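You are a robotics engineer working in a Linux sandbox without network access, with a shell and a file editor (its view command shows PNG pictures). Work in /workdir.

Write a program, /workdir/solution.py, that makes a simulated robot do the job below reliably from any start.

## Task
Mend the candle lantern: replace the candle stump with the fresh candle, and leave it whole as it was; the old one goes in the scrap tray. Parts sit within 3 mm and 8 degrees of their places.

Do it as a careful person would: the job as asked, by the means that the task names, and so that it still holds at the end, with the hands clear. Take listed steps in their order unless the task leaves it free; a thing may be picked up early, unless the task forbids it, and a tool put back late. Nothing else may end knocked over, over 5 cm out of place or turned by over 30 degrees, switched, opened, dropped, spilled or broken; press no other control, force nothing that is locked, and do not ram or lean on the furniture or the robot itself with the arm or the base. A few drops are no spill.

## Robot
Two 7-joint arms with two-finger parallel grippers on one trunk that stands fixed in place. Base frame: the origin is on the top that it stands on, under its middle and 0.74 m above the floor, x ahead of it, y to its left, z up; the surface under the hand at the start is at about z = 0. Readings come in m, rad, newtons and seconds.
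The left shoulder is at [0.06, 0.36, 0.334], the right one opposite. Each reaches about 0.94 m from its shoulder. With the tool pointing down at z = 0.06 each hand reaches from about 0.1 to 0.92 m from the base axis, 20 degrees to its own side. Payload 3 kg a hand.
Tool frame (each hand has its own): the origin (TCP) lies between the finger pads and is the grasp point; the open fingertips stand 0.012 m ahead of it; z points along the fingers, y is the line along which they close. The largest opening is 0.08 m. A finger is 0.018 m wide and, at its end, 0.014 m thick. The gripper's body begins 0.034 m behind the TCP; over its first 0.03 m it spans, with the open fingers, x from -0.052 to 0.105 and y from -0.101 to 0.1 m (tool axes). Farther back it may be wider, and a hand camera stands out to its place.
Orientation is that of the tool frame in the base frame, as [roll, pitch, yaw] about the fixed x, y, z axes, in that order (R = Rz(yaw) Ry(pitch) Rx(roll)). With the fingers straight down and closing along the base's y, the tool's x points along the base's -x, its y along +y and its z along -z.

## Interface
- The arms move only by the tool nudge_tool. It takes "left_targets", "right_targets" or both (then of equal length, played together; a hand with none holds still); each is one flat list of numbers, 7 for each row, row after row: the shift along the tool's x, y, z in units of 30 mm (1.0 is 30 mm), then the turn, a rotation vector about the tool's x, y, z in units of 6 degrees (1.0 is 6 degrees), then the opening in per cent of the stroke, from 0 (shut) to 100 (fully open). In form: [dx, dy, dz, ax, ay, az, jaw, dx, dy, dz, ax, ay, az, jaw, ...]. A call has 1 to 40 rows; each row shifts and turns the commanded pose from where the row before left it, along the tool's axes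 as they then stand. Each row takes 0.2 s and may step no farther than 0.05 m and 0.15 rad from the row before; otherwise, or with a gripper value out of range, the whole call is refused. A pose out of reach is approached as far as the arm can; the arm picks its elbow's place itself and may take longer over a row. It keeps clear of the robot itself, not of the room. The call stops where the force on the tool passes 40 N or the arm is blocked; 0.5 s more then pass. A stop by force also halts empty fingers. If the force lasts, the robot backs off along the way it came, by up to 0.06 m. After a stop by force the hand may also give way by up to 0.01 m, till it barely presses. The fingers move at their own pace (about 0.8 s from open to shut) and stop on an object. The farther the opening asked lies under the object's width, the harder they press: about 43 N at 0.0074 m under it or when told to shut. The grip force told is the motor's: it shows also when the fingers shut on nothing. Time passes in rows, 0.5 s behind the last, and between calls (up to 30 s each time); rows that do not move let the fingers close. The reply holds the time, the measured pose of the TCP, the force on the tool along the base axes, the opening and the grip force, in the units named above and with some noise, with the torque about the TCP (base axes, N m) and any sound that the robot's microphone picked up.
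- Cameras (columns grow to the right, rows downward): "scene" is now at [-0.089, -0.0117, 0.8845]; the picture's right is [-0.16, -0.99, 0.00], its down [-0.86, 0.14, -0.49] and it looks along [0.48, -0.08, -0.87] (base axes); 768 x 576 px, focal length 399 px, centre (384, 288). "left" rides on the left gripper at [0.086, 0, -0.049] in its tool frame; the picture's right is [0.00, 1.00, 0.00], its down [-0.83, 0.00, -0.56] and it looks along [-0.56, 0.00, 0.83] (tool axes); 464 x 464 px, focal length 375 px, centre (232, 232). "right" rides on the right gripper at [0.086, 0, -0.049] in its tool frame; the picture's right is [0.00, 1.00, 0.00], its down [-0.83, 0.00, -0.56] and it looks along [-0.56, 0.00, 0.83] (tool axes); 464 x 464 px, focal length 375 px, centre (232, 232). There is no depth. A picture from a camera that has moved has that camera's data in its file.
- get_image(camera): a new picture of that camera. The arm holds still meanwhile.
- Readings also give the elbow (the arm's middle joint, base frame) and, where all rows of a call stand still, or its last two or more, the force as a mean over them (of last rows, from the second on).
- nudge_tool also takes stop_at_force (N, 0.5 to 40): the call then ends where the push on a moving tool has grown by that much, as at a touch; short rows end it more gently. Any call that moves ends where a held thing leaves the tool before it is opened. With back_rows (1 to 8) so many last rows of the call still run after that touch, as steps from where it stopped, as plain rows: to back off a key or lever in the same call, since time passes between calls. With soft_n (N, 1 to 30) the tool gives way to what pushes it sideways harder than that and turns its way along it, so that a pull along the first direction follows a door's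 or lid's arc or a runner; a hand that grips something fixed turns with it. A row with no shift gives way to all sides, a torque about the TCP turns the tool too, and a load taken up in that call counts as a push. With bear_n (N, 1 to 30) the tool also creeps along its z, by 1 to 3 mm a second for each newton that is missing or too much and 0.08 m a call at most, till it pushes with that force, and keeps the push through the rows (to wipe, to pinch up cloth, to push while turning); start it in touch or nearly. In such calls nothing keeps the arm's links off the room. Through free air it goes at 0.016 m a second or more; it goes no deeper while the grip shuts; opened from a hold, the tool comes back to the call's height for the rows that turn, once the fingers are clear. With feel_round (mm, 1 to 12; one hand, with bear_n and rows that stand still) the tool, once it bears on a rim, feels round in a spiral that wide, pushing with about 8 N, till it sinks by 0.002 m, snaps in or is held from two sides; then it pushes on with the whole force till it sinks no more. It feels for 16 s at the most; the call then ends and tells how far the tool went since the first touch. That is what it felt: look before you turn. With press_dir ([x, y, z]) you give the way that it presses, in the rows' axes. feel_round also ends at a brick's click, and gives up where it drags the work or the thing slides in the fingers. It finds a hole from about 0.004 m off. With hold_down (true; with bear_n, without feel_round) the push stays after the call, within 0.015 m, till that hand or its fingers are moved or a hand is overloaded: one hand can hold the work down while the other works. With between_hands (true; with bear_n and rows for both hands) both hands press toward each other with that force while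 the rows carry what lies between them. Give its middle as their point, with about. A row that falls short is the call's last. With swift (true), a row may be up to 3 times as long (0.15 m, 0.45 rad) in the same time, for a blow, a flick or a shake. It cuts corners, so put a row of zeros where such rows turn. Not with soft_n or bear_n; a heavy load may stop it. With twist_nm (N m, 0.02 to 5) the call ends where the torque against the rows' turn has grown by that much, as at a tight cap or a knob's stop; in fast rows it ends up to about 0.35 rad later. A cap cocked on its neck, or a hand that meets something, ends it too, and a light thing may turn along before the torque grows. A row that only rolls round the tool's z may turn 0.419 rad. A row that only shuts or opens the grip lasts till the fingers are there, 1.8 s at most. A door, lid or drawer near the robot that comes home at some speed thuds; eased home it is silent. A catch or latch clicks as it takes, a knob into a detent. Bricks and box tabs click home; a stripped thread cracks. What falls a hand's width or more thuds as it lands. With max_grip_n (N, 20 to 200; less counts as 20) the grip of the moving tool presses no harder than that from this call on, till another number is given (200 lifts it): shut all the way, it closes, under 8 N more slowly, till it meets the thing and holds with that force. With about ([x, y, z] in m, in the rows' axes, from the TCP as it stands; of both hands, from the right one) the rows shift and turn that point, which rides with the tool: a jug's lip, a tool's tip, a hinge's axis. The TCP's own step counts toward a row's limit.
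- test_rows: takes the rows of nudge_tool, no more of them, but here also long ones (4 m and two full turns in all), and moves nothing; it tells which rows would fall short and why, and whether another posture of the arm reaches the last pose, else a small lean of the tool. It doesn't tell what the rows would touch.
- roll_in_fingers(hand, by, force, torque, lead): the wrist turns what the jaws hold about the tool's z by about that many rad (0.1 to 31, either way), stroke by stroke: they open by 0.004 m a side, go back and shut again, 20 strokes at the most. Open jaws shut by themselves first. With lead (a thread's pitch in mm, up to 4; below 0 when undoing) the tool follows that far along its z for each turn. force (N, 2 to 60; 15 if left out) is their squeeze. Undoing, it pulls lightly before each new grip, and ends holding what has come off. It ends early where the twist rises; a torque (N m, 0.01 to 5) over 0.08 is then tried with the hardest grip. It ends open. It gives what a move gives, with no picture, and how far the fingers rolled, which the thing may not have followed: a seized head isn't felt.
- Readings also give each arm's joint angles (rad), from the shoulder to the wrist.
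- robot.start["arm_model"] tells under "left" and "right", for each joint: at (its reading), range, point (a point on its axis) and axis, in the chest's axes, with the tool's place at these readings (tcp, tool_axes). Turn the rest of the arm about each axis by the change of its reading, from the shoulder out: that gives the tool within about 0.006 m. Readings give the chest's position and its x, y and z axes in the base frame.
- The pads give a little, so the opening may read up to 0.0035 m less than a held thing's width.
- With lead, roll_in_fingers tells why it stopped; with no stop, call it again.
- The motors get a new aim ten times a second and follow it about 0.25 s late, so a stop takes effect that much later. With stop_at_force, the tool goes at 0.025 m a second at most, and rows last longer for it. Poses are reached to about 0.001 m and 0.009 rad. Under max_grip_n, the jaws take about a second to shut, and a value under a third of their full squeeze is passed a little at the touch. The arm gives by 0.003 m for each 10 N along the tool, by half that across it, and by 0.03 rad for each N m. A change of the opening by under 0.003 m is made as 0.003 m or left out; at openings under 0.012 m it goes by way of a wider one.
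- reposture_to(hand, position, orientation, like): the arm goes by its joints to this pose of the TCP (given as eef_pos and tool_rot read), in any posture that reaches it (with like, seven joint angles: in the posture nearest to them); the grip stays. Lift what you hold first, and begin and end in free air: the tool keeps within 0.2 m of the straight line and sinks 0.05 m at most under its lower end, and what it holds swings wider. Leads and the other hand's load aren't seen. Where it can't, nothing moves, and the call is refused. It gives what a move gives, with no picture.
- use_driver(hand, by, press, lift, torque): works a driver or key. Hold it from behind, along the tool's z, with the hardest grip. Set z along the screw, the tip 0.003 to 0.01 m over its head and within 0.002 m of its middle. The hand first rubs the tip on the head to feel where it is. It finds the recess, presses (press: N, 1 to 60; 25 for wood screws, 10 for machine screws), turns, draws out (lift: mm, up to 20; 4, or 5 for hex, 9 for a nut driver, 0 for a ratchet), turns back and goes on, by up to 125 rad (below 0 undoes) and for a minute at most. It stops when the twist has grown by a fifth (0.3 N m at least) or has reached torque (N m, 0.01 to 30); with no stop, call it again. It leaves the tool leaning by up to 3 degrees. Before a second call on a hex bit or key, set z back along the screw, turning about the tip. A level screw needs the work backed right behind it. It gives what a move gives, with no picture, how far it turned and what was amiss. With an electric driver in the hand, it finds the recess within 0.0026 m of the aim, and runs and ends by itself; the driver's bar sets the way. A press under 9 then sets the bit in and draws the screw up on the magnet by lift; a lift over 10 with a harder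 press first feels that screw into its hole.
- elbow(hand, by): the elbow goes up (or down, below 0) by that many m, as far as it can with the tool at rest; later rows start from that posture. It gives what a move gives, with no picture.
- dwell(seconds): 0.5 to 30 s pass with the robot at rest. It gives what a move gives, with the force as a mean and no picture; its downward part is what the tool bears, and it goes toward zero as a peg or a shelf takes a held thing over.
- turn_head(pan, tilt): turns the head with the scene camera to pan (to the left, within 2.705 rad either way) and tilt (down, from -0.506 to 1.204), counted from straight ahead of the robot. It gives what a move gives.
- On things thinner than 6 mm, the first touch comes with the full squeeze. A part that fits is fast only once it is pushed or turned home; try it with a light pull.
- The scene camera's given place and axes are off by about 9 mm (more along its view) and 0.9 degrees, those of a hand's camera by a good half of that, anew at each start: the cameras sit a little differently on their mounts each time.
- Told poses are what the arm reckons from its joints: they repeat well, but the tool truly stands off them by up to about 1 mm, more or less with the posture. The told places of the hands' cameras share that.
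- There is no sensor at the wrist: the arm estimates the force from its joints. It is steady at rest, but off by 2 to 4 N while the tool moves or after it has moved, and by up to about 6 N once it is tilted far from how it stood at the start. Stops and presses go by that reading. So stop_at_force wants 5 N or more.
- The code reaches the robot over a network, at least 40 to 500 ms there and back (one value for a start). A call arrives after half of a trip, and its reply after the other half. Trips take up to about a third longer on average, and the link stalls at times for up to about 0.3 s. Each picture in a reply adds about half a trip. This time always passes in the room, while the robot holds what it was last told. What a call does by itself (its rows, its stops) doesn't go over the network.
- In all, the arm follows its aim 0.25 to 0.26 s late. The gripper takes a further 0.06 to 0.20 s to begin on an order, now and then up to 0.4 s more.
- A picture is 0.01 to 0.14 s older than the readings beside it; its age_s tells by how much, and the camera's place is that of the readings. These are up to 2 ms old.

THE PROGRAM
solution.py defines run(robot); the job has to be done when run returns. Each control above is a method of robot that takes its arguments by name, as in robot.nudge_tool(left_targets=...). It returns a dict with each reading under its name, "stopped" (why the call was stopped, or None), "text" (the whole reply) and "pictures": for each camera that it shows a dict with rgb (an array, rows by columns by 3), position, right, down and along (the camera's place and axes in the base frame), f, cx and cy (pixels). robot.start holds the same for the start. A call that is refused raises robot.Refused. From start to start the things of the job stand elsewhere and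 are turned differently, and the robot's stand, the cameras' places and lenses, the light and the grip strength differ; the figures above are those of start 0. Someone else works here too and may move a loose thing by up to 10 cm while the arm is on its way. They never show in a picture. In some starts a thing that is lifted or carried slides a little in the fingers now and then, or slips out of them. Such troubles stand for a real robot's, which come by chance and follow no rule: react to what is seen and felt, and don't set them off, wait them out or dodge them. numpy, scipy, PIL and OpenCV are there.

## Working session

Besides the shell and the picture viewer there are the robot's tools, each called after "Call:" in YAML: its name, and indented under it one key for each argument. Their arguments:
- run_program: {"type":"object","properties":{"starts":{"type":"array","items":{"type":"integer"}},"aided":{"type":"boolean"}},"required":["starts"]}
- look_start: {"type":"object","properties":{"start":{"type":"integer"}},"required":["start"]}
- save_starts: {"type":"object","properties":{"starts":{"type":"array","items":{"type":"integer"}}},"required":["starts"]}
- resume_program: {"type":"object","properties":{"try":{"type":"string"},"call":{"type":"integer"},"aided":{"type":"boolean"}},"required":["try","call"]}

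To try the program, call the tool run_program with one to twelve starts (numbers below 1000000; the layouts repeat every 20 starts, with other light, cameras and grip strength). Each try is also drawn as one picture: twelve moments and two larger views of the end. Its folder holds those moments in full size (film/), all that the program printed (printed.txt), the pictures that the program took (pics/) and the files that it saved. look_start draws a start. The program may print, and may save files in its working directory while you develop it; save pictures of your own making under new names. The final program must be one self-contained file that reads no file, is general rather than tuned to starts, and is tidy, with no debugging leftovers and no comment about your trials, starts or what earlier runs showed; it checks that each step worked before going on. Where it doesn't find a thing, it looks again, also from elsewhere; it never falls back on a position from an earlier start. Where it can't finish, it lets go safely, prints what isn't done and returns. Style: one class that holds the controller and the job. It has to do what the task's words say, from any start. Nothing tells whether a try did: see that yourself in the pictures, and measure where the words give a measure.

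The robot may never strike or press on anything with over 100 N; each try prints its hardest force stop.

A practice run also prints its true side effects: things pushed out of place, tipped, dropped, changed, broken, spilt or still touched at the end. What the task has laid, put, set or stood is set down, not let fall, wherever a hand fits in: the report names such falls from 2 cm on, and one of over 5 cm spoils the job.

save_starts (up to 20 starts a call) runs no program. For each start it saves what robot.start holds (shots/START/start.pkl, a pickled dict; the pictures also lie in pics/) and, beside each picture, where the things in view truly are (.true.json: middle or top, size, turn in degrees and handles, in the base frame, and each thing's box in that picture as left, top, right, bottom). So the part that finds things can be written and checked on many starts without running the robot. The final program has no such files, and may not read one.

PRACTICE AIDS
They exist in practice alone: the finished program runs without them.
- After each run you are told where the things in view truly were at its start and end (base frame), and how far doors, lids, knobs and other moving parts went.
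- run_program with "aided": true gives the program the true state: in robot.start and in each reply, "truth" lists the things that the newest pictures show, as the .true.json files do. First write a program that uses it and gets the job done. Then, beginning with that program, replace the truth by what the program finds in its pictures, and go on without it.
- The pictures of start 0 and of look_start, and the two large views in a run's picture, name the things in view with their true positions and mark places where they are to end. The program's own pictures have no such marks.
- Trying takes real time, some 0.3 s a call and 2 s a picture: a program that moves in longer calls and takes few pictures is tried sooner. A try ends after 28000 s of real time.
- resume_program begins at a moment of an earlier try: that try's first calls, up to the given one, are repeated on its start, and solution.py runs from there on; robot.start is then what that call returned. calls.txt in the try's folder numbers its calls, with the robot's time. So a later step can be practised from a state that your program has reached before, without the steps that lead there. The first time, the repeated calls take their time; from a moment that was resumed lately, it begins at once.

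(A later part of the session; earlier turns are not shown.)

```bash
cd /workdir; wc -l src/*.py; cat src/a_head.py; cat src/c_motion.py
```

```text
   965 src/_core.py
    93 src/a_head.py
   263 src/b_vision.py
   203 src/c_motion.py
   406 src/d_job.py
    68 src/dev.py
     2 src/e_run.py
    29 src/x1.py
    27 src/x2.py
  2056 total
"""Mend the candle lantern: cap and chimney off, stump to the scrap tray, fresh candle in, all back on.

Things are found by fitting the outlines of their shapes to the pictures. Poses are 4 x 4 matrices in
the base frame. A thing's origin is the middle of its underside. A hand's pose has its origin at the
TCP, with z up and x the way its camera looks.
"""
import cv2
import numpy as np
from scipy.ndimage import maximum_filter1d, uniform_filter1d
from scipy.optimize import least_squares
from scipy.spatial.transform import Rotation

# Each shape is a list of convex pieces: material, corner radius, and rings of (half width, height)
# or (half length, half width, offset in y, height), all in mm. A piece of no material only takes up room.
ROUND = 1000
PAN = ("brass", 2.7, [(28.9, 0), (29.4, 16.3)])
SHAPES = {
    "foot": [("brass foot", ROUND, [(62.1, 0), (62.1, 11), (57, 16)]),
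             ("brass foot", ROUND, [(53.4, 16), (53.4, 24.6)])],
    "chimney": [("glass", ROUND, [(48.5, 0), (48.5, 10), (51.5, 35), (52.2, 55), (50.2, 82), (26.5, 140)]),
                ("glass neck", ROUND, [(26.5, 140), (27.2, 175)])],
    "cap": [("brass", ROUND, [(22, 0), (22, 21)]), ("brass", ROUND, [(29, 8), (29, 11.5)]),
            ("brass", ROUND, [(29, 21), (29, 23), (18, 31), (5, 35)]),
            ("brass", ROUND, [(5, 35), (8, 39), (8, 48), (5, 51.6)])],
    "candle": [PAN, ("wax", 1, [(26.2, 16.3)]), ("wax", 0.5, [(24.8, 17), (24.8, 62.4)])],
    "stump": [("", 3, [(22, 17), (22, 58)]), PAN, ("soot", 1, [(26.2, 16.3)]),
              ("soot", 3, [(24.8, 17), (24, 33), (21, 48)])],
    "tray": [("steel", 9, [(99.5, 64.5, 0, 0), (100, 65, 0, 25)])],
    "leaflet": [("paper", 1, [(210, 96, 0, 0), (210, 2, 57, 265)])],
    "finger": [("", 1, [(11, 17, 0, -13), (11, 17, 0, 25)])],
    "mast": [("", ROUND, [(50, 0), (35, 60), (35, 500)]), ("", 1, [(30, 45, -40, 0), (30, 45, -40, 60)])],
    "arm base": [("", ROUND, [(98, 0), (98, 500)])],
}
# Rows: yellowness, greenness and brightness, from the logarithms of red, green and blue.
TONES = np.array([[0.5, 0.5, -1], [-1, 1, 0], [1 / 3, 1 / 3, 1 / 3]], np.float32)
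CEILING = 0.45
# Weights on these tones that make a material stand out from the table by about 1.
CONTRAST = {"brass": (2.5, 0, 0, 0), "wax": (0, 5, 0, 0), "soot": (-1, 1.5, -0.8, 0), "steel": (-2, 0, -0.4, 0),
            "paper": (-10, 0, 0, 0), "glass": (-2, 2, -10, 0), "glass neck": (-10, 10, -3, 0), "brass foot": (0, 0, 0, 3.5)}

GRIP_HEIGHT = {"cap": 0.0485, "chimney": 0.157, "stump": 0.027, "candle": 0.038}
GRIP_WIDTH = {"cap": 0.015, "chimney": 0.053, "stump": 0.056, "candle": 0.050}
SEAT_HEIGHT = {"cap": 0.183, "chimney": 0.016, "stump": 0.016, "candle": 0.016}
SQUARE = ("stump", "candle")
TRAY_FLOOR = 0.004

REACH = (0.30, 0.78)  # from the shoulder's axis, with the fingers down
TWIST = (-2.7, 1.2)  # of the last joint
CRUISE = 0.32
# The hand as boxes that go on upward: x from, x to, half width, underside.
HAND_BOXES = ((-0.011, 0.011, 0.056, -0.013), (-0.04, 0.04, 0.101, 0.034), (-0.105, 0.052, 0.05, 0.034))
SHOULDER = {"left": np.array([0.06, 0.36]), "right": np.array([0.06, -0.36])}
SIDE = {"left": 1, "right": -1}
OTHER = {"left": "right", "right": "left"}
DOWN = np.diag([-1.0, 1.0, -1.0, 1.0])  # between a hand's pose and its tool frame


def motion(vectors):
    """Poses from rows of a shift and a rotation vector."""
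    vectors = np.asarray(vectors, float)
    poses = np.zeros(vectors.shape[:-1] + (4, 4))
    poses[..., :3, :3] = Rotation.from_rotvec(vectors[..., 3:]).as_matrix()
    poses[..., :3, 3] = vectors[..., :3]
    poses[..., 3, 3] = 1
    return poses


def between(first, second):
    """Shift and rotation vector from one pose to another, in the axes of the first."""
    step = np.linalg.inv(first) @ second
    return np.r_[step[:3, 3], Rotation.from_matrix(step[:3, :3]).as_rotvec()]


def upright(x, y, z, yaw=0.0):
    return motion([x, y, z, 0, 0, yaw])


def yaw_of(pose):
    return np.arctan2(pose[1, 0], pose[0, 0])


def apply(pose, points):
    return points @ pose[:3, :3].T + pose[:3, 3]


def wrap(angle, period=2 * np.pi):
    return (angle + period / 2) % period - period / 2


def grid(*axes):
    return np.stack(np.meshgrid(*axes, indexing="ij"), -1).reshape(-1, len(axes))


    # ---------------------------------------------------------------- the arms

    def call(self, control, **arguments):
        try:
            reply = getattr(self.robot, control)(**arguments)
        except self.robot.Refused as refusal:
            raise RuntimeError(f"{control} was refused: {refusal}") from refusal
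        if "left_eef_pos" in reply:
            self.reading = reply
        if self.held:
            self.at[self.held] = self.pose() @ self.grasp
        return reply

    def pose(self, hand=None):
        hand = hand or self.hand
        turn = Rotation.from_euler("xyz", self.reading[hand + "_tool_rot"]).as_rotvec()
        return motion([*self.reading[hand + "_eef_pos"], *turn]) @ DOWN

    def gap(self):
        return self.reading[self.hand + "_finger_gap"]

    def set_jaw(self, opening):
        self.jaw = 100 * min(opening / 0.08, 1.0)
        self.call("nudge_tool", **{self.hand + "_targets": [0.0] * 6 + [self.jaw]})

    def follow(self, goals, step=0.03, **guard):
        """Go through the poses in straight lines, raising a load gently. Tells whether the move was stopped."""
        path, rows = [self.aim[self.hand]], []
        for goal in goals:
            start, whole = path[-1], between(path[-1], goal)
            hoist = (goal - start)[2, 3] * bool(self.held)
            count = int(max(np.linalg.norm(whole[:3]) / step, np.linalg.norm(whole[3:]) / 0.12, hoist / 0.009)) + 1
            path.extend(start @ motion(np.outer(np.arange(1, count + 1) / count, whole)))
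        for behind, ahead in zip(path, path[1:]):
            row = between(behind @ DOWN, ahead @ DOWN)
            rows.append([*row[:3] / 0.03, *row[3:] / np.radians(6), self.jaw])
        for first in range(0, len(rows), 40):
            targets = {self.hand + "_targets": np.ravel(rows[first:first + 40]).tolist()}
            stopped = self.call("nudge_tool", **targets, **guard)["stopped"]
            end = path[min(first + 40, len(rows))]
            miss = between(end, self.pose())
            if stopped or np.linalg.norm(miss[:3]) > 0.02:
                break
        lost_track = stopped or np.linalg.norm(miss[:3]) > 0.004
        self.aim[self.hand] = self.pose() if lost_track else end @ motion(miss / 2)
        if self.held and stopped:
            self.call("dwell", seconds=0.5)
        if self.held and self.gap() < GRIP_WIDTH[self.held] - 0.008:
            name, self.held = self.held, None
            self.settle(name)
            raise RuntimeError(f"the {name} slipped out of the fingers")
        return bool(stopped)

    def move(self, *goals, within=0.004, **options):
        """Go through the poses and settle on the last one, or raise."""
        for _ in range(4):
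            if self.follow(goals, **options):
                raise RuntimeError(f"the {self.hand} hand was stopped on its way")
            goals = goals[-1:]
            miss = np.linalg.norm(between(goals[0], self.pose()) * [1, 1, 1, 0.1, 0.1, 0.1])
            if miss < within or miss > 0.03:
                break
        if miss > max(within, 0.005):
            self.blocked.append((self.hand, goals[0]))
            raise RuntimeError(f"the {self.hand} hand fell {miss:.3f} m short")

    def lift_to(self, z, **options):
        goal = self.aim[self.hand].copy()
        goal[2, 3] = z
        self.move(goal, **options)

    @staticmethod
    def polar(hand, x, y, yaw):
        """Distance and bearing from the shoulder, and the last joint's angle for that yaw."""
        dx, dy = x - SHOULDER[hand][0], y - SHOULDER[hand][1]
        bearing = np.arctan2(dy, dx)
        return np.hypot(dx, dy), bearing, wrap(SIDE[hand] * (yaw - bearing) - np.mean(TWIST)) + np.mean(TWIST)

    def slack(self, hand, xy):
        """How far these places lie inside the hand's reach, and away from the other arm and the mast."""
        own, other, mast = (np.linalg.norm(xy - side * SHOULDER[hand], axis=-1) for side in ((1, 1), (1, -1), 0))
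        return np.min([own - REACH[0], REACH[1] - own, other - 0.18, mast - 0.12], 0)

    def reachers(self, xy):
        slack = {hand: self.slack(hand, xy) for hand in SIDE}
        return [hand for hand in SIDE if slack[hand] >= min(0, max(slack.values()))]

    def obstacles(self):
        robot = [("mast", upright(0, 0, 0, np.pi / 2))] + [("arm base", upright(*xy, 0)) for xy in SHOULDER.values()]
        return [(name, apply(pose, self.clouds[name])) for name, pose in [*self.at.items(), *robot]]

    def overhang(self, hand, stances, leave_out=()):
        """For rows of x, y, yaw: how far each obstacle point lies beside each part of the hand and its load,
        and at which height of the TCP it is level with that part's underside."""
        clouds = [cloud for name, cloud in self.obstacles() if name not in (self.held, *leave_out)]
        points = np.vstack([np.empty((0, 3)), *clouds])
        x, y, yaw = np.asarray(stances).T[..., None]
        dx, dy = points[:, 0] - x, points[:, 1] - y
        ahead, aside = dx * np.cos(yaw) + dy * np.sin(yaw), np.abs(dy * np.cos(yaw) - dx * np.sin(yaw))
        parts = [(np.hypot(np.maximum(back - ahead, ahead - front).clip(0), (aside - half).clip(0)), underside)
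                 for back, front, half, underside in HAND_BOXES]
        bearing = self.polar(hand, x, y, yaw)[1]
        parts.append((np.hypot(dx + 0.088 * np.cos(bearing), dy + 0.088 * np.sin(bearing)) - 0.07, 0.14))
        if self.held:
            load = apply(self.grasp, self.clouds[self.held])
            parts.append((np.hypot(dx, dy) - np.hypot(*load[:, :2].T).max(), self.grasp[2, 3]))
        return (np.hstack([beside.clip(0) for beside, _ in parts]),
                np.hstack([points[:, 2] - underside for _, underside in parts]))

    def headroom(self, stances):
        """For rows of x, y, yaw: the lowest height of the TCP at which the hand and its load clear everything."""
        beside, level = self.overhang(self.hand, stances, ("mast", "arm base"))
        floor = -self.grasp[2, 3] if self.held else 0.013
        return np.where(beside < 0.025, level, floor).max(1, initial=floor) + (0.025 if self.held else 0.035)

    def ease(self, hand, xy, z, yaws, leave_out=()):
        """Rate yaws of the hand at a place, by the room that it has there and by the wrist's twist."""
        beside, level = self.overhang(hand, [(*xy, yaw) for yaw in yaws], leave_out)
        room = np.hypot(beside, (z - level).clip(0)).min(1)
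        twist = self.polar(hand, *xy, yaws)[2]
        ease = np.minimum(room, 0.03 + 0.2 * room.clip(0, 0.08)) - 0.002 * np.abs(twist - np.mean(TWIST))
        for blocked_hand, pose in self.blocked:
            if blocked_hand == hand and np.linalg.norm(pose[:2, 3] - xy) < 0.04:
                ease[np.abs(wrap(yaws - yaw_of(pose))) < 0.6] *= 0.3
        return np.where((twist > TWIST[0]) & (twist < TWIST[1]), ease, -1)

    def travel(self, goal, within=0.004):
        """Go round the shoulder to a pose, or to as low over it as is safe. A load is carried low."""
        self.make_way(OTHER[self.hand], goal[:2, 3])
        here = self.aim[self.hand]
        ends = [self.polar(self.hand, *pose[:2, 3], yaw_of(pose)) for pose in (here, goal)]
        chord = (goal - here)[:2, 3]
        share = np.linspace(0, 1, int(max(np.hypot(*chord) / 0.025, abs(ends[1][2] - ends[0][2]) / 0.11)) + 2)
        distance, bearing, twist = (np.array(ends[0]) + np.outer(share, np.subtract(ends[1], ends[0]))).T
        arc = SHOULDER[self.hand] + distance[:, None] * np.c_[np.cos(bearing), np.sin(bearing)]
        routes = []
        for bulge in (0, 0.15, -0.15, 0.3, -0.3, 0.5, -0.5):
            route = np.c_[arc + bulge * np.outer(np.sin(np.pi * share), chord[::-1] * [1, -1]),
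                          bearing + SIDE[self.hand] * twist]
            if not bulge or self.slack(self.hand, route[:, :2]).min() >= min(0, self.slack(self.hand, arc).min()):
                heights = self.headroom(route)
                routes.append((heights.mean() + 0.05 * abs(bulge), heights, route))
        _, heights, route = min(routes, key=lambda option: option[0])
        heights = maximum_filter1d(heights, 3)
        if self.held:
            heights[-1] = max(heights[-1], goal[2, 3])
            heights = np.minimum(np.maximum.accumulate(heights), np.maximum.accumulate(heights[::-1])[::-1])
        else:
            heights = np.maximum(heights.max(), np.linspace(here[2, 3], goal[2, 3], len(share)))
        if heights[0] > here[2, 3] + 0.01:
            self.lift_to(heights[0], within=within)
        self.move(*(upright(x, y, z, yaw) for (x, y, yaw), z in zip(route, heights)), within=within)
        lowest = max(goal[2, 3], self.headroom(route[-1:])[0])
        if lowest < heights[-1] - 0.002:
            self.lift_to(lowest, within=within)

    def rise_clear(self):
        """Go straight up till the hand, and what it holds, is clear."""
        pose = self.pose()
        z = min(self.headroom([(*pose[:2, 3], yaw_of(pose))])[0], CRUISE)
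        if z > pose[2, 3]:
            self.lift_to(z, step=0.015, within=0.01)

    def reposture(self, hand, facing, bend):
        """Keep an empty hand where it is, but turn its shoulder to face that way. A refusal does no harm."""
        pose = self.pose(hand)
        _, bearing, twist = self.polar(hand, *pose[:2, 3], yaw_of(pose))
        like = [-SIDE[hand] * facing, 0, SIDE[hand] * (facing - bearing), bend, 0, 3.2 - bend, twist]
        try:
            self.call("reposture_to", hand=hand, position=pose[:3, 3].tolist(), like=np.array(like).tolist(),
                      orientation=Rotation.from_matrix((pose @ DOWN)[:3, :3]).as_euler("xyz").tolist())
        except RuntimeError:
            return
        self.aim[hand] = self.pose(hand)

    def unwind(self):
        """Bring a drifted elbow back into the arm's plane, if the hand is empty and high up."""
        joints, pose = self.reading[self.hand + "_joint angles"], self.pose()
        if abs(joints[2]) > 0.7 and not self.held and pose[2, 3] > CRUISE - 0.01:
            self.reposture(self.hand, self.polar(self.hand, *pose[:2, 3], 0)[1], joints[3])

    def make_way(self, idle, xy):
        """Turn the idle arm's shoulder so that its narrow side faces a place nearby."""
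        distance, bearing, _ = self.polar(idle, *xy, 0)
        joints = self.reading[idle + "_joint angles"]
        if distance < 0.32 and abs(wrap(bearing + SIDE[idle] * joints[0], np.pi)) > 0.35:
            self.reposture(idle, bearing, joints[3])

    def stow(self, hand):
        """Raise an empty hand up and out to its side."""
        rest = upright(0.23, SIDE[hand] * 0.73, 0.74, SIDE[hand] * 1.1)
        if np.linalg.norm((self.pose(hand) - rest)[:3, 3]) > 0.05:
            working, self.hand = self.hand, hand
            self.travel(upright(0, 0, -0.25) @ rest, within=0.05)
            self.move(rest, within=0.05)
            self.hand = working

    def use(self, hand):
        """Make this the working hand, with the other one stowed."""
        self.stow(OTHER[hand])
        self.hand = hand
        self.unwind()
```

```bash
cd /workdir; cat src/d_job.py src/e_run.py
```

```text
    # ---------------------------------------------------------------- finding things

    def overview(self, pan=0.0):
        """A picture of the table from the head, with both arms out of the way."""
        for hand in SIDE:
            self.stow(hand)
            self.make_way(hand, SHOULDER[hand] + (0.2, -0.15 * SIDE[hand]))
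        self.call("turn_head", pan=pan, tilt=1.1)
        return self.look("scene")

    def survey(self):
        """Find everything roughly, and the bare parts of the table."""
        areas = {"leaflet": (upright(0.58, 0, 0, -np.pi / 2), 0.3), "foot": (upright(0.35, 0, 0), 0.5),
                 "tray": (upright(0.35, 0, 0, np.pi / 2), 0.55), "candle": (upright(0.35, 0, 0), 0.55)}
        for pan in (0.0, -0.4, 0.4):
            view = self.overview(pan)
            for name in [name for name in areas if name not in self.at]:
                pose, share = self.scan(view, name, *areas[name])
                if share > 0.35:
                    self.at[name] = pose
                    self.at.update({part: pose @ upright(0, 0, SEAT_HEIGHT[part]) for part in self.stack(name)[1:]})
            self.bare = self.bare if self.bare is not None else self.bare_places(view)
            if all(name in self.at for name in areas):
                return
        missing = [name for name in ("foot", "tray", "candle") if name not in self.at]
        if missing:
            raise RuntimeError("can't find the " + " or the ".join(missing))

    def bare_places(self, view):
        """Places that have nothing but the table's colour for 6 cm around."""
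        points = grid(np.arange(0.04, 0.72, 0.01), np.arange(-0.6, 0.605, 0.01), [0]).reshape(68, -1, 3)
        colour = self.sample(view["tones"], self.project(view, points))[..., :2]
        table = np.nanmedian(colour[8:40, 20:-20].reshape(-1, 2), 0)
        bare = (np.abs(colour - table) < 0.07).all(2).astype(np.uint8)
        bare = cv2.erode(bare, cv2.getStructuringElement(cv2.MORPH_ELLIPSE, (13, 13)), borderValue=0)
        return points[::2, ::2, :2][bare[::2, ::2] > 0]

    def viewpoint(self, name, z, back=0.0, aside=0.0):
        """The easiest pose of the hand from which it sees a thing."""
        xy = self.at[name][:2, 3]
        poses = [upright(*xy, z, yaw) @ upright(-back, aside, 0) for yaw in np.radians(np.arange(0, 360, 15))]
        return max(poses, key=lambda pose: self.ease(self.hand, pose[:2, 3], z, np.array([yaw_of(pose)]))[0]
                   + min(0, self.slack(self.hand, pose[:2, 3]))
                   - 0.002 * abs(wrap(yaw_of(pose) - yaw_of(self.pose()))))

    def anchor(self, name):
        """The thing by which a part is measured: the foot gives the place of the untouched glass and stump."""
        return "foot" if name in {"chimney", "stump"} - self.handled else name

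    def look_round(self, name):
        """Look for a thing from above, and from other sides if it isn't seen. Tells whether it was."""
        z = max(CRUISE, self.at[name][2, 3] + 0.15)
        for back, aside in ((0.06, 0), (0.15, 0), (0.06, 0.13), (0.06, -0.13)):
            self.travel(self.viewpoint(name, z, back, aside), within=0.1)
            self.unwind()
            view = self.look()
            if all(self.spot(view, thing) for thing in dict.fromkeys((self.stack(name)[0], self.anchor(name)))):
                if name in self.handled:
                    self.settle(name)
                return True
        return False

    def find(self, name, hand=None):
        """Find a thing with a hand that reaches it, or else with the head."""
        hands = self.reachers(self.at[name][:2, 3])
        self.use(hand or (self.hand if self.hand in hands else hands[0]))
        if self.hand not in self.calibrated:
            self.calibrate(name)
        if not self.look_round(name):
            self.spot(self.overview(), self.anchor(name), 0.4)
            raise RuntimeError(f"the {name} isn't where it was")

    def survey_poses(self, name):
        """Poses from which the working hand sees a thing: from high up, then from all round."""
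        yield self.viewpoint(name, CRUISE + 0.04, back=0.07)
        xy = self.at[name][:2, 3]
        z = max(self.top(part) for part in self.stack(name)) + (0.2 if name == "tray" else 0.065)
        yaws = self.polar(self.hand, *xy, 0)[1] + SIDE[self.hand] * np.linspace(TWIST[0] + 0.2, TWIST[1] - 0.2, 15)
        ease = self.ease(self.hand, xy, z, yaws)
        yaws = yaws[ease >= min(0.02, np.median(ease))]
        middle = yaws[len(yaws) // 2]
        for yaw, back, aside in ((middle, 0.07, 0), (yaws[0], 0.01, 0), (middle, 0.01, 0.04),
                                 (middle, 0.01, -0.04), (yaws[-1], 0.01, 0)):
            pose = upright(*xy, z, yaw) @ upright(-back, aside, 0)
            if self.slack(self.hand, pose[:2, 3]) > min(0, self.slack(self.hand, xy)) - 0.03:
                yield pose

    def calibrate(self, wanted):
        """Work out how the working hand's camera sits on its mount, from several views of a clear-cut thing."""
        name = next((name for name in ("foot", "candle", "cap", "tray") if self.stack(name)[0] == name
                     and self.slack(self.hand, self.at[name][:2, 3]) > 0), self.stack(wanted)[0])
        before, sightings, agreeing = self.at[name], [], []
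        parts = [name] + ["cap"] * ("cap" not in self.handled and name == "foot")
        steps = np.arange(-8, 9) * 0.002
        self.mount[self.hand] = np.eye(4)
        for stance in self.survey_poses(name):
            self.travel(stance, within=0.02)
            self.unwind()
            view = self.look()
            if not sightings and not self.spot(view, name):
                self.spot(self.overview(), name, 0.4)
                raise RuntimeError(f"the {name} isn't where it was")
            for part in parts:
                pose, share = self.search(view, part, [upright(0, 0, z) @ self.at[part] for z in (-0.009, 0, 0.009)],
                                          grid(steps, steps, [0]), np.vstack([self.standing(part), 0.01 * np.eye(6)[2]]))
                if share > 0.4:
                    seen = np.linalg.solve(view["pose"] @ self.mount[self.hand], pose[:, 3])[:3]
                    sightings.append((view["pose"], seen, self.at[part][2, 3]))
                    agreeing = self.adjust_mount(name, sightings)
        if len(agreeing) < 3 * len(parts) + 1:
            raise RuntimeError(f"the views of the {name} don't agree")
        self.adjust_mount(name, agreeing)
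        if not self.calibrated:
            offset = upright(*(self.at[name] - before)[:3, 3].clip(-0.035, 0.035))
            for other in set(self.at) - set(self.stack(name)):
                self.at[other] = offset @ self.at[other]
            self.bare = self.bare + offset[:2, 3]
        self.calibrated.add(self.hand)

    def adjust_mount(self, name, sightings):
        """Take the camera's offset and the thing's place that fit the sightings best; give those that agree.
        A sighting is the camera's told pose, a point of the thing's axis as it saw it, and that point's height."""
        spread = np.array([0.004, 0.004, 0.007, 0.008, 0.008, 0.008])
        eyes, seen, heights = map(np.array, zip(*sightings))
        distance = np.linalg.norm(seen, axis=1, keepdims=True)
        rays, doubt_in_depth = seen / distance, 1 - 1 / np.hypot(1, 25 * distance ** 2)

        def misses(x):
            points = np.array([[*x[6:] / 1000, z, 1] for z in heights])
            miss = np.linalg.solve(eyes @ motion(x[:6] * spread), points[..., None])[:, :3, 0] - seen
            return 1000 * (miss - doubt_in_depth * rays * (miss * rays).sum(1, keepdims=True))

        x = least_squares(lambda x: np.r_[misses(x).ravel(), x[:6]], np.r_[np.zeros(6), 1000 * self.at[name][:2, 3]],
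                          loss="soft_l1", f_scale=2).x
        self.mount[self.hand] = motion(x[:6] * spread)
        self.believe(name, upright(*x[6:] / 1000, self.at[name][2, 3], yaw_of(self.at[name])))
        return [sighting for sighting, miss in zip(sightings, misses(x)) if np.linalg.norm(miss) < 4]

    def top(self, name):
        return apply(self.at[name], self.clouds[name])[:, 2].max()

    # ---------------------------------------------------------------- choosing places

    def tray_spot(self, hand):
        """The pose in the tray nearest its middle that the hand reaches well."""
        spots = [self.at["tray"] @ upright(x, 0, TRAY_FLOOR) for x in np.linspace(-0.035, 0.035, 15)]
        best = max(spots, key=lambda pose: min(self.slack(hand, pose[:2, 3]), 0.04)
                   - 0.1 * np.linalg.norm((pose - self.at["tray"])[:2, 3]))
        return upright(*best[:3, 3])

    def free_spot(self, name, hands):
        """A bare place that these hands reach, near the thing but clear of the work still to come."""
        places = self.bare
        foot = self.at["foot"][:2, 3]
        score = -0.3 * np.linalg.norm(places - self.at[name][:2, 3], axis=1)
        for hand in hands:
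            score += 10 * np.minimum(self.slack(hand, places) - 0.04, 0)
        for other, cloud in self.obstacles():
            if other != name and self.on.get(other) != "foot":
                apart = np.linalg.norm(places[:, None] - cloud[:, :2], axis=2).min(1)
                wanted = 0.19 if "chimney" in (name, other) and other in ("foot", "candle", "chimney") else 0.12
                wanted += 0.04 * (other == "arm base")
                score += 10 * np.minimum(apart - wanted + 0.04, 0) + 2 * np.minimum(apart - wanted, 0)
        if name not in SQUARE:
            for end in (self.at["candle"], self.tray_spot("left")):
                way = np.linspace(foot, end[:2, 3], 12)
                apart = np.linalg.norm(places[:, None] - way, axis=2).min(1)
                score += np.minimum(apart - (0.2 if name == "chimney" else 0.1), 0)
        return upright(*places[score.argmax()], 0, yaw_of(self.at[name]))

    def seat(self, name):
        """Where a part belongs in the lantern."""
        return self.at["foot"] @ upright(0, 0, SEAT_HEIGHT[name], 0 if name in SQUARE else -(self.spin or 0))

    def destination(self, name, goal, hand):
        """What this hand can bring a part to, and its pose there: the goal, or a place to hand it over."""
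        if goal == "table":
            return goal, self.free_spot(name, [hand])
        pose = self.tray_spot(hand) if goal == "tray" else self.seat(name)
        if hand in self.reachers(pose[:2, 3]):
            return goal, pose
        return "table", self.free_spot(name, SIDE)

    def spins(self, name, onto, pose, hand, turn):
        """Rate the spins that a part may be given at a pose, for a hand that is turned by `turn` against it."""
        count = 4 if name in SQUARE and onto == "foot" else 24
        spins = np.arange(count) * 2 * np.pi / count
        leave_out = [name] + (self.stack("foot") if onto == "foot" else [])
        ease = self.ease(hand, pose[:2, 3], pose[2, 3] + GRIP_HEIGHT[name], yaw_of(pose) + spins + turn, leave_out)
        if name not in SQUARE:
            ease[0] += 0.01
        return spins[ease.argmax()], ease.max()

    def grips(self, name, hand, leave_out=()):
        """Turns of the hand against a part, each rated. A loose square part squares up as the fingers close."""
        pose = self.at[name]
        turns = np.radians(np.arange(0, 360, 15))
        askew = np.abs(wrap(turns, np.pi / 2)) * (name in SQUARE)
        allowed = askew < (0.01 if self.on[name] == "foot" else 0.6)
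        ease = self.ease(hand, pose[:2, 3], pose[2, 3] + GRIP_HEIGHT[name], yaw_of(pose) + turns,
                         [*self.stack(name), *leave_out])
        return turns[allowed], (ease * (1 - askew))[allowed]

    def plan(self, name, goal):
        """The hand, and its turn against the part, that suit both taking the part and setting it down."""
        options = []
        for hand in self.reachers(self.at[name][:2, 3]):
            onto, target = self.destination(name, goal, hand)
            for turn, ease in zip(*self.grips(name, hand)):
                squared = turn - wrap(turn, np.pi / 2) * (name in SQUARE)
                setting = self.spins(name, onto, target, hand, squared)[1]
                merit = min(ease, setting) + 0.3 * (ease + setting) + 0.1 * (onto == goal) + 0.04 * (hand == self.hand)
                options.append((ease > 0.002, merit, hand, turn))
        has_room, _, hand, turn = max(options)
        if has_room:
            return hand, turn
        in_the_way = [part for part in ("chimney", "cap") if part != name and self.on[part] == "table"
                      and np.linalg.norm((self.at[part] - self.at[name])[:2, 3]) < 0.2]
        if in_the_way and goal != "table":
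            self.transfer(in_the_way[0], "table")
        raise RuntimeError(f"there was no room for a hand at the {name}")

    # ---------------------------------------------------------------- handling

    def recheck(self, view, name):
        """Measure a thing again, and raise if it has gone or moved far."""
        before = self.at[name]
        if not self.spot(view, name):
            raise RuntimeError(f"lost sight of the {name}")
        shift = np.linalg.norm((self.at[name] - before)[:2, 3])
        if shift > 0.012:
            raise RuntimeError(f"the {name} has moved by {shift:.3f} m")

    def pick(self, name, turn):
        def grip(above=0.0):
            return self.at[name] @ upright(0, 0, GRIP_HEIGHT[name] + above, turn)

        hover = self.top(name) + 0.05 - grip()[2, 3]
        self.travel(grip(hover))
        self.move(grip(hover))
        self.recheck(self.look(), self.anchor(name))
        self.move(grip(hover - 0.025), within=0.001)
        self.move(grip(), within=0.0015, stop_at_force=14)
        self.recheck(self.look(), self.anchor(name))
        self.move(grip(), within=0.0008)
        self.set_jaw(0)
        self.handled.add(name)
        if abs(self.gap() - GRIP_WIDTH[name]) > 0.006:
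            raise RuntimeError(f"the fingers closed to {self.gap():.4f} m, not on the {name}")
        self.grasp = np.linalg.inv(self.pose()) @ self.at[name]
        self.grasp[1, 3] = 0
        if name in SQUARE:
            self.grasp = self.grasp @ upright(0, 0, 0, -wrap(yaw_of(self.grasp), np.pi / 2))
        self.held, self.on[name], self.sunk = name, "hand", 0.0
        self.lift_to(self.pose()[2, 3] + 0.02, step=0.008)
        self.rise_clear()
        self.spot_held(self.look())

    def fetch(self, name, goal, doubtful):
        """Take a part up with the hand that suits it, after a look at where it is to go if that is in doubt."""
        hand, turn = self.plan(name, goal)
        doubtful = doubtful and self.destination(name, goal, hand)[0] != "table"
        if hand != self.hand or doubtful:
            for thing in [goal] * doubtful + [name]:
                self.find(thing, hand)
            hand, turn = self.plan(name, goal)
        if hand != self.hand:
            raise RuntimeError(f"the {name} needs the other hand")
        self.pick(name, turn)

    def hand_at(self, pose, above=0.0, aside=(0, 0)):
        """The pose of the hand that brings the held part to a pose, or over it."""
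        return upright(*aside, above) @ pose @ np.linalg.inv(self.grasp)

    def touch_down(self, goal):
        """Lower the hand till its load bears. Gives how far above the goal that was."""
        for force in (8, 14):
            touched = self.follow([upright(0, 0, -self.sunk - 0.014) @ goal], step=0.0015, stop_at_force=force)
            above = (self.pose() - goal)[2, 3]
            if not touched or above < 0.002:
                break
        return above

    def corner_first(self, seat):
        """Dip a corner of the held pan between the ribs, draw it against them so that the foot lines up with it,
        and level it there. Gives the seat's new pose."""
        distance, bearing, _ = self.polar(self.hand, *seat[:2, 3], 0)
        heading = bearing + np.pi * (distance > np.mean(REACH)) - yaw_of(seat)
        heading -= wrap(heading - np.pi / 4, np.pi / 2)
        x, y = np.cos(heading), np.sin(heading)
        stances = [self.hand_at(seat @ motion([ahead * x, ahead * y, z, -tilt * y, tilt * x, 0]))
                   for ahead, z, tilt in ((-0.0035, 0.014, 0.105), (-0.0035, 0.006, 0.105), (0.0035, 0.006, 0.105),
                                          (0.0035, 0.0045, 0.06), (0.0035, 0.003, 0.02), (0.0035, 0.002, 0))]
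        self.move(stances[0], step=0.003, within=0.001)
        self.follow(stances[1:2], step=0.002)
        self.follow(stances[2:], step=0.001)
        return seat @ upright(0.0035 * x, 0.0035 * y, 0)

    def insert(self, spin):
        """Fit the held part into the lantern. Tells whether it sank to the depth of its seat."""
        def line_up(aside):
            view = self.look()
            self.spot_held(view)
            self.recheck(view, "foot")
            goal = self.hand_at(self.seat(self.held) @ spin, 0, aside)
            self.move(upright(0, 0, max((self.pose() - goal)[2, 3], 0.016)) @ goal, within=0.0006)
            return goal

        goal = line_up((0, 0))
        self.move(upright(0, 0, 0.018) @ goal, step=0.005, within=0.002, stop_at_force=14)
        for aside in ((0, 0), (0, 0), (0.002, 0), (-0.002, 0), (0, 0.002), (0, -0.002)):
            goal = line_up(aside)
            above = self.touch_down(goal)
            if -0.005 < above < 0.002 or -0.005 < above + self.sunk < 0.002:
                return True
            self.lift_to(goal[2, 3] + max(above, 0) + 0.018)
        return False

    def place(self, goal):
        """Set the held part down at the goal, or on the table if it doesn't go there."""
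        name = self.held
        onto, target = self.destination(name, goal, self.hand)
        spin, ease = self.spins(name, onto, target, self.hand, -yaw_of(self.grasp))
        if ease <= 0 and onto != "table":
            return self.place("table")
        spin = upright(0, 0, 0, spin)
        self.travel(self.hand_at(target @ spin, 0.02))
        if onto != "foot":
            self.spot_held(self.look())
            if self.touch_down(self.hand_at(target @ spin)) > (0.012 if onto == "tray" else 0.032):
                raise RuntimeError(f"the {name} came to rest too high")
        elif not self.insert(spin):
            print(f"The {name} doesn't sink into its seat; taking a new grip.")
            self.rise_clear()
            return self.place("table")
        self.held = None
        self.settle(name)
        self.set_jaw(GRIP_WIDTH[name] + 0.016)
        self.lift_to(max(self.top(name) + 0.02, self.pose()[2, 3]), step=0.015)
        self.jaw = 100.0
        self.lift_to(self.top(name) + 0.07)

    def is_set(self, name, goal):
        """Whether a part was seen where it should be. The glass is the hardest to measure."""
        if self.on[name] != goal or goal != "foot":
            return self.on[name] == goal
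        miss = between(self.seat(name), self.at[name])
        askew = abs(wrap(miss[5], np.pi / 2)) * (name in SQUARE)
        return np.hypot(*miss[:2]) < (0.007 if name == "chimney" else 0.004) and askew < 0.12

    def back_off(self):
        """Go straight up to where the hand, and what it holds, is clear."""
        if not self.held:
            self.set_jaw(0.08)
        self.rise_clear()

    def transfer(self, name, goal):
        """Bring a part to the table, the tray or the foot, and see that it is there."""
        placed, troubles = False, 0
        for _ in range(14):
            try:
                if troubles:
                    self.back_off()
                if not self.held:
                    self.find(name)
                    if (placed or goal == "tray") and self.is_set(name, goal):
                        return
                    placed = False
                    self.fetch(name, goal, goal == "tray" or troubles > 0)
                    troubles = 0
                self.place(goal if troubles < 2 else "table")
                placed = True
            except RuntimeError as trouble:
                print(f"Bringing the {name} to the {goal}: {trouble}.")
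                troubles += 1
        raise RuntimeError(f"couldn't bring the {name} to the {goal}")

    # ---------------------------------------------------------------- the job

    def mend(self):
        steps = [("cap", "table"), ("chimney", "table"), ("stump", "tray"),
                 ("candle", "foot"), ("chimney", "foot"), ("cap", "foot")]
        try:
            self.survey()
            self.hand = max(SIDE, key=lambda hand: sum(
                weight * np.clip(self.slack(hand, pose[:2, 3]), 0, 0.04) for weight, pose in
                ((3, self.at["foot"]), (1, self.at["candle"]), (1, self.tray_spot(hand)))))
            while steps:
                self.transfer(*steps[0])
                steps.pop(0)
            print("The lantern is whole again with the fresh candle; the stump is in the scrap tray.")
        except RuntimeError as trouble:
            print(f"Stopped: {trouble}. Not done: " + ", ".join(f"{name} to {goal}" for name, goal in steps))
        self.withdraw()

    def withdraw(self):
        """Set down whatever is still held, and take the hand clear."""
        try:
            self.back_off()
            if self.held:
                self.place("table")
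            self.lift_to(max(self.pose()[2, 3], CRUISE + 0.08))
        except RuntimeError as trouble:
            print(f"While withdrawing: {trouble}")


def run(robot):
    LanternMender(robot).mend()
```

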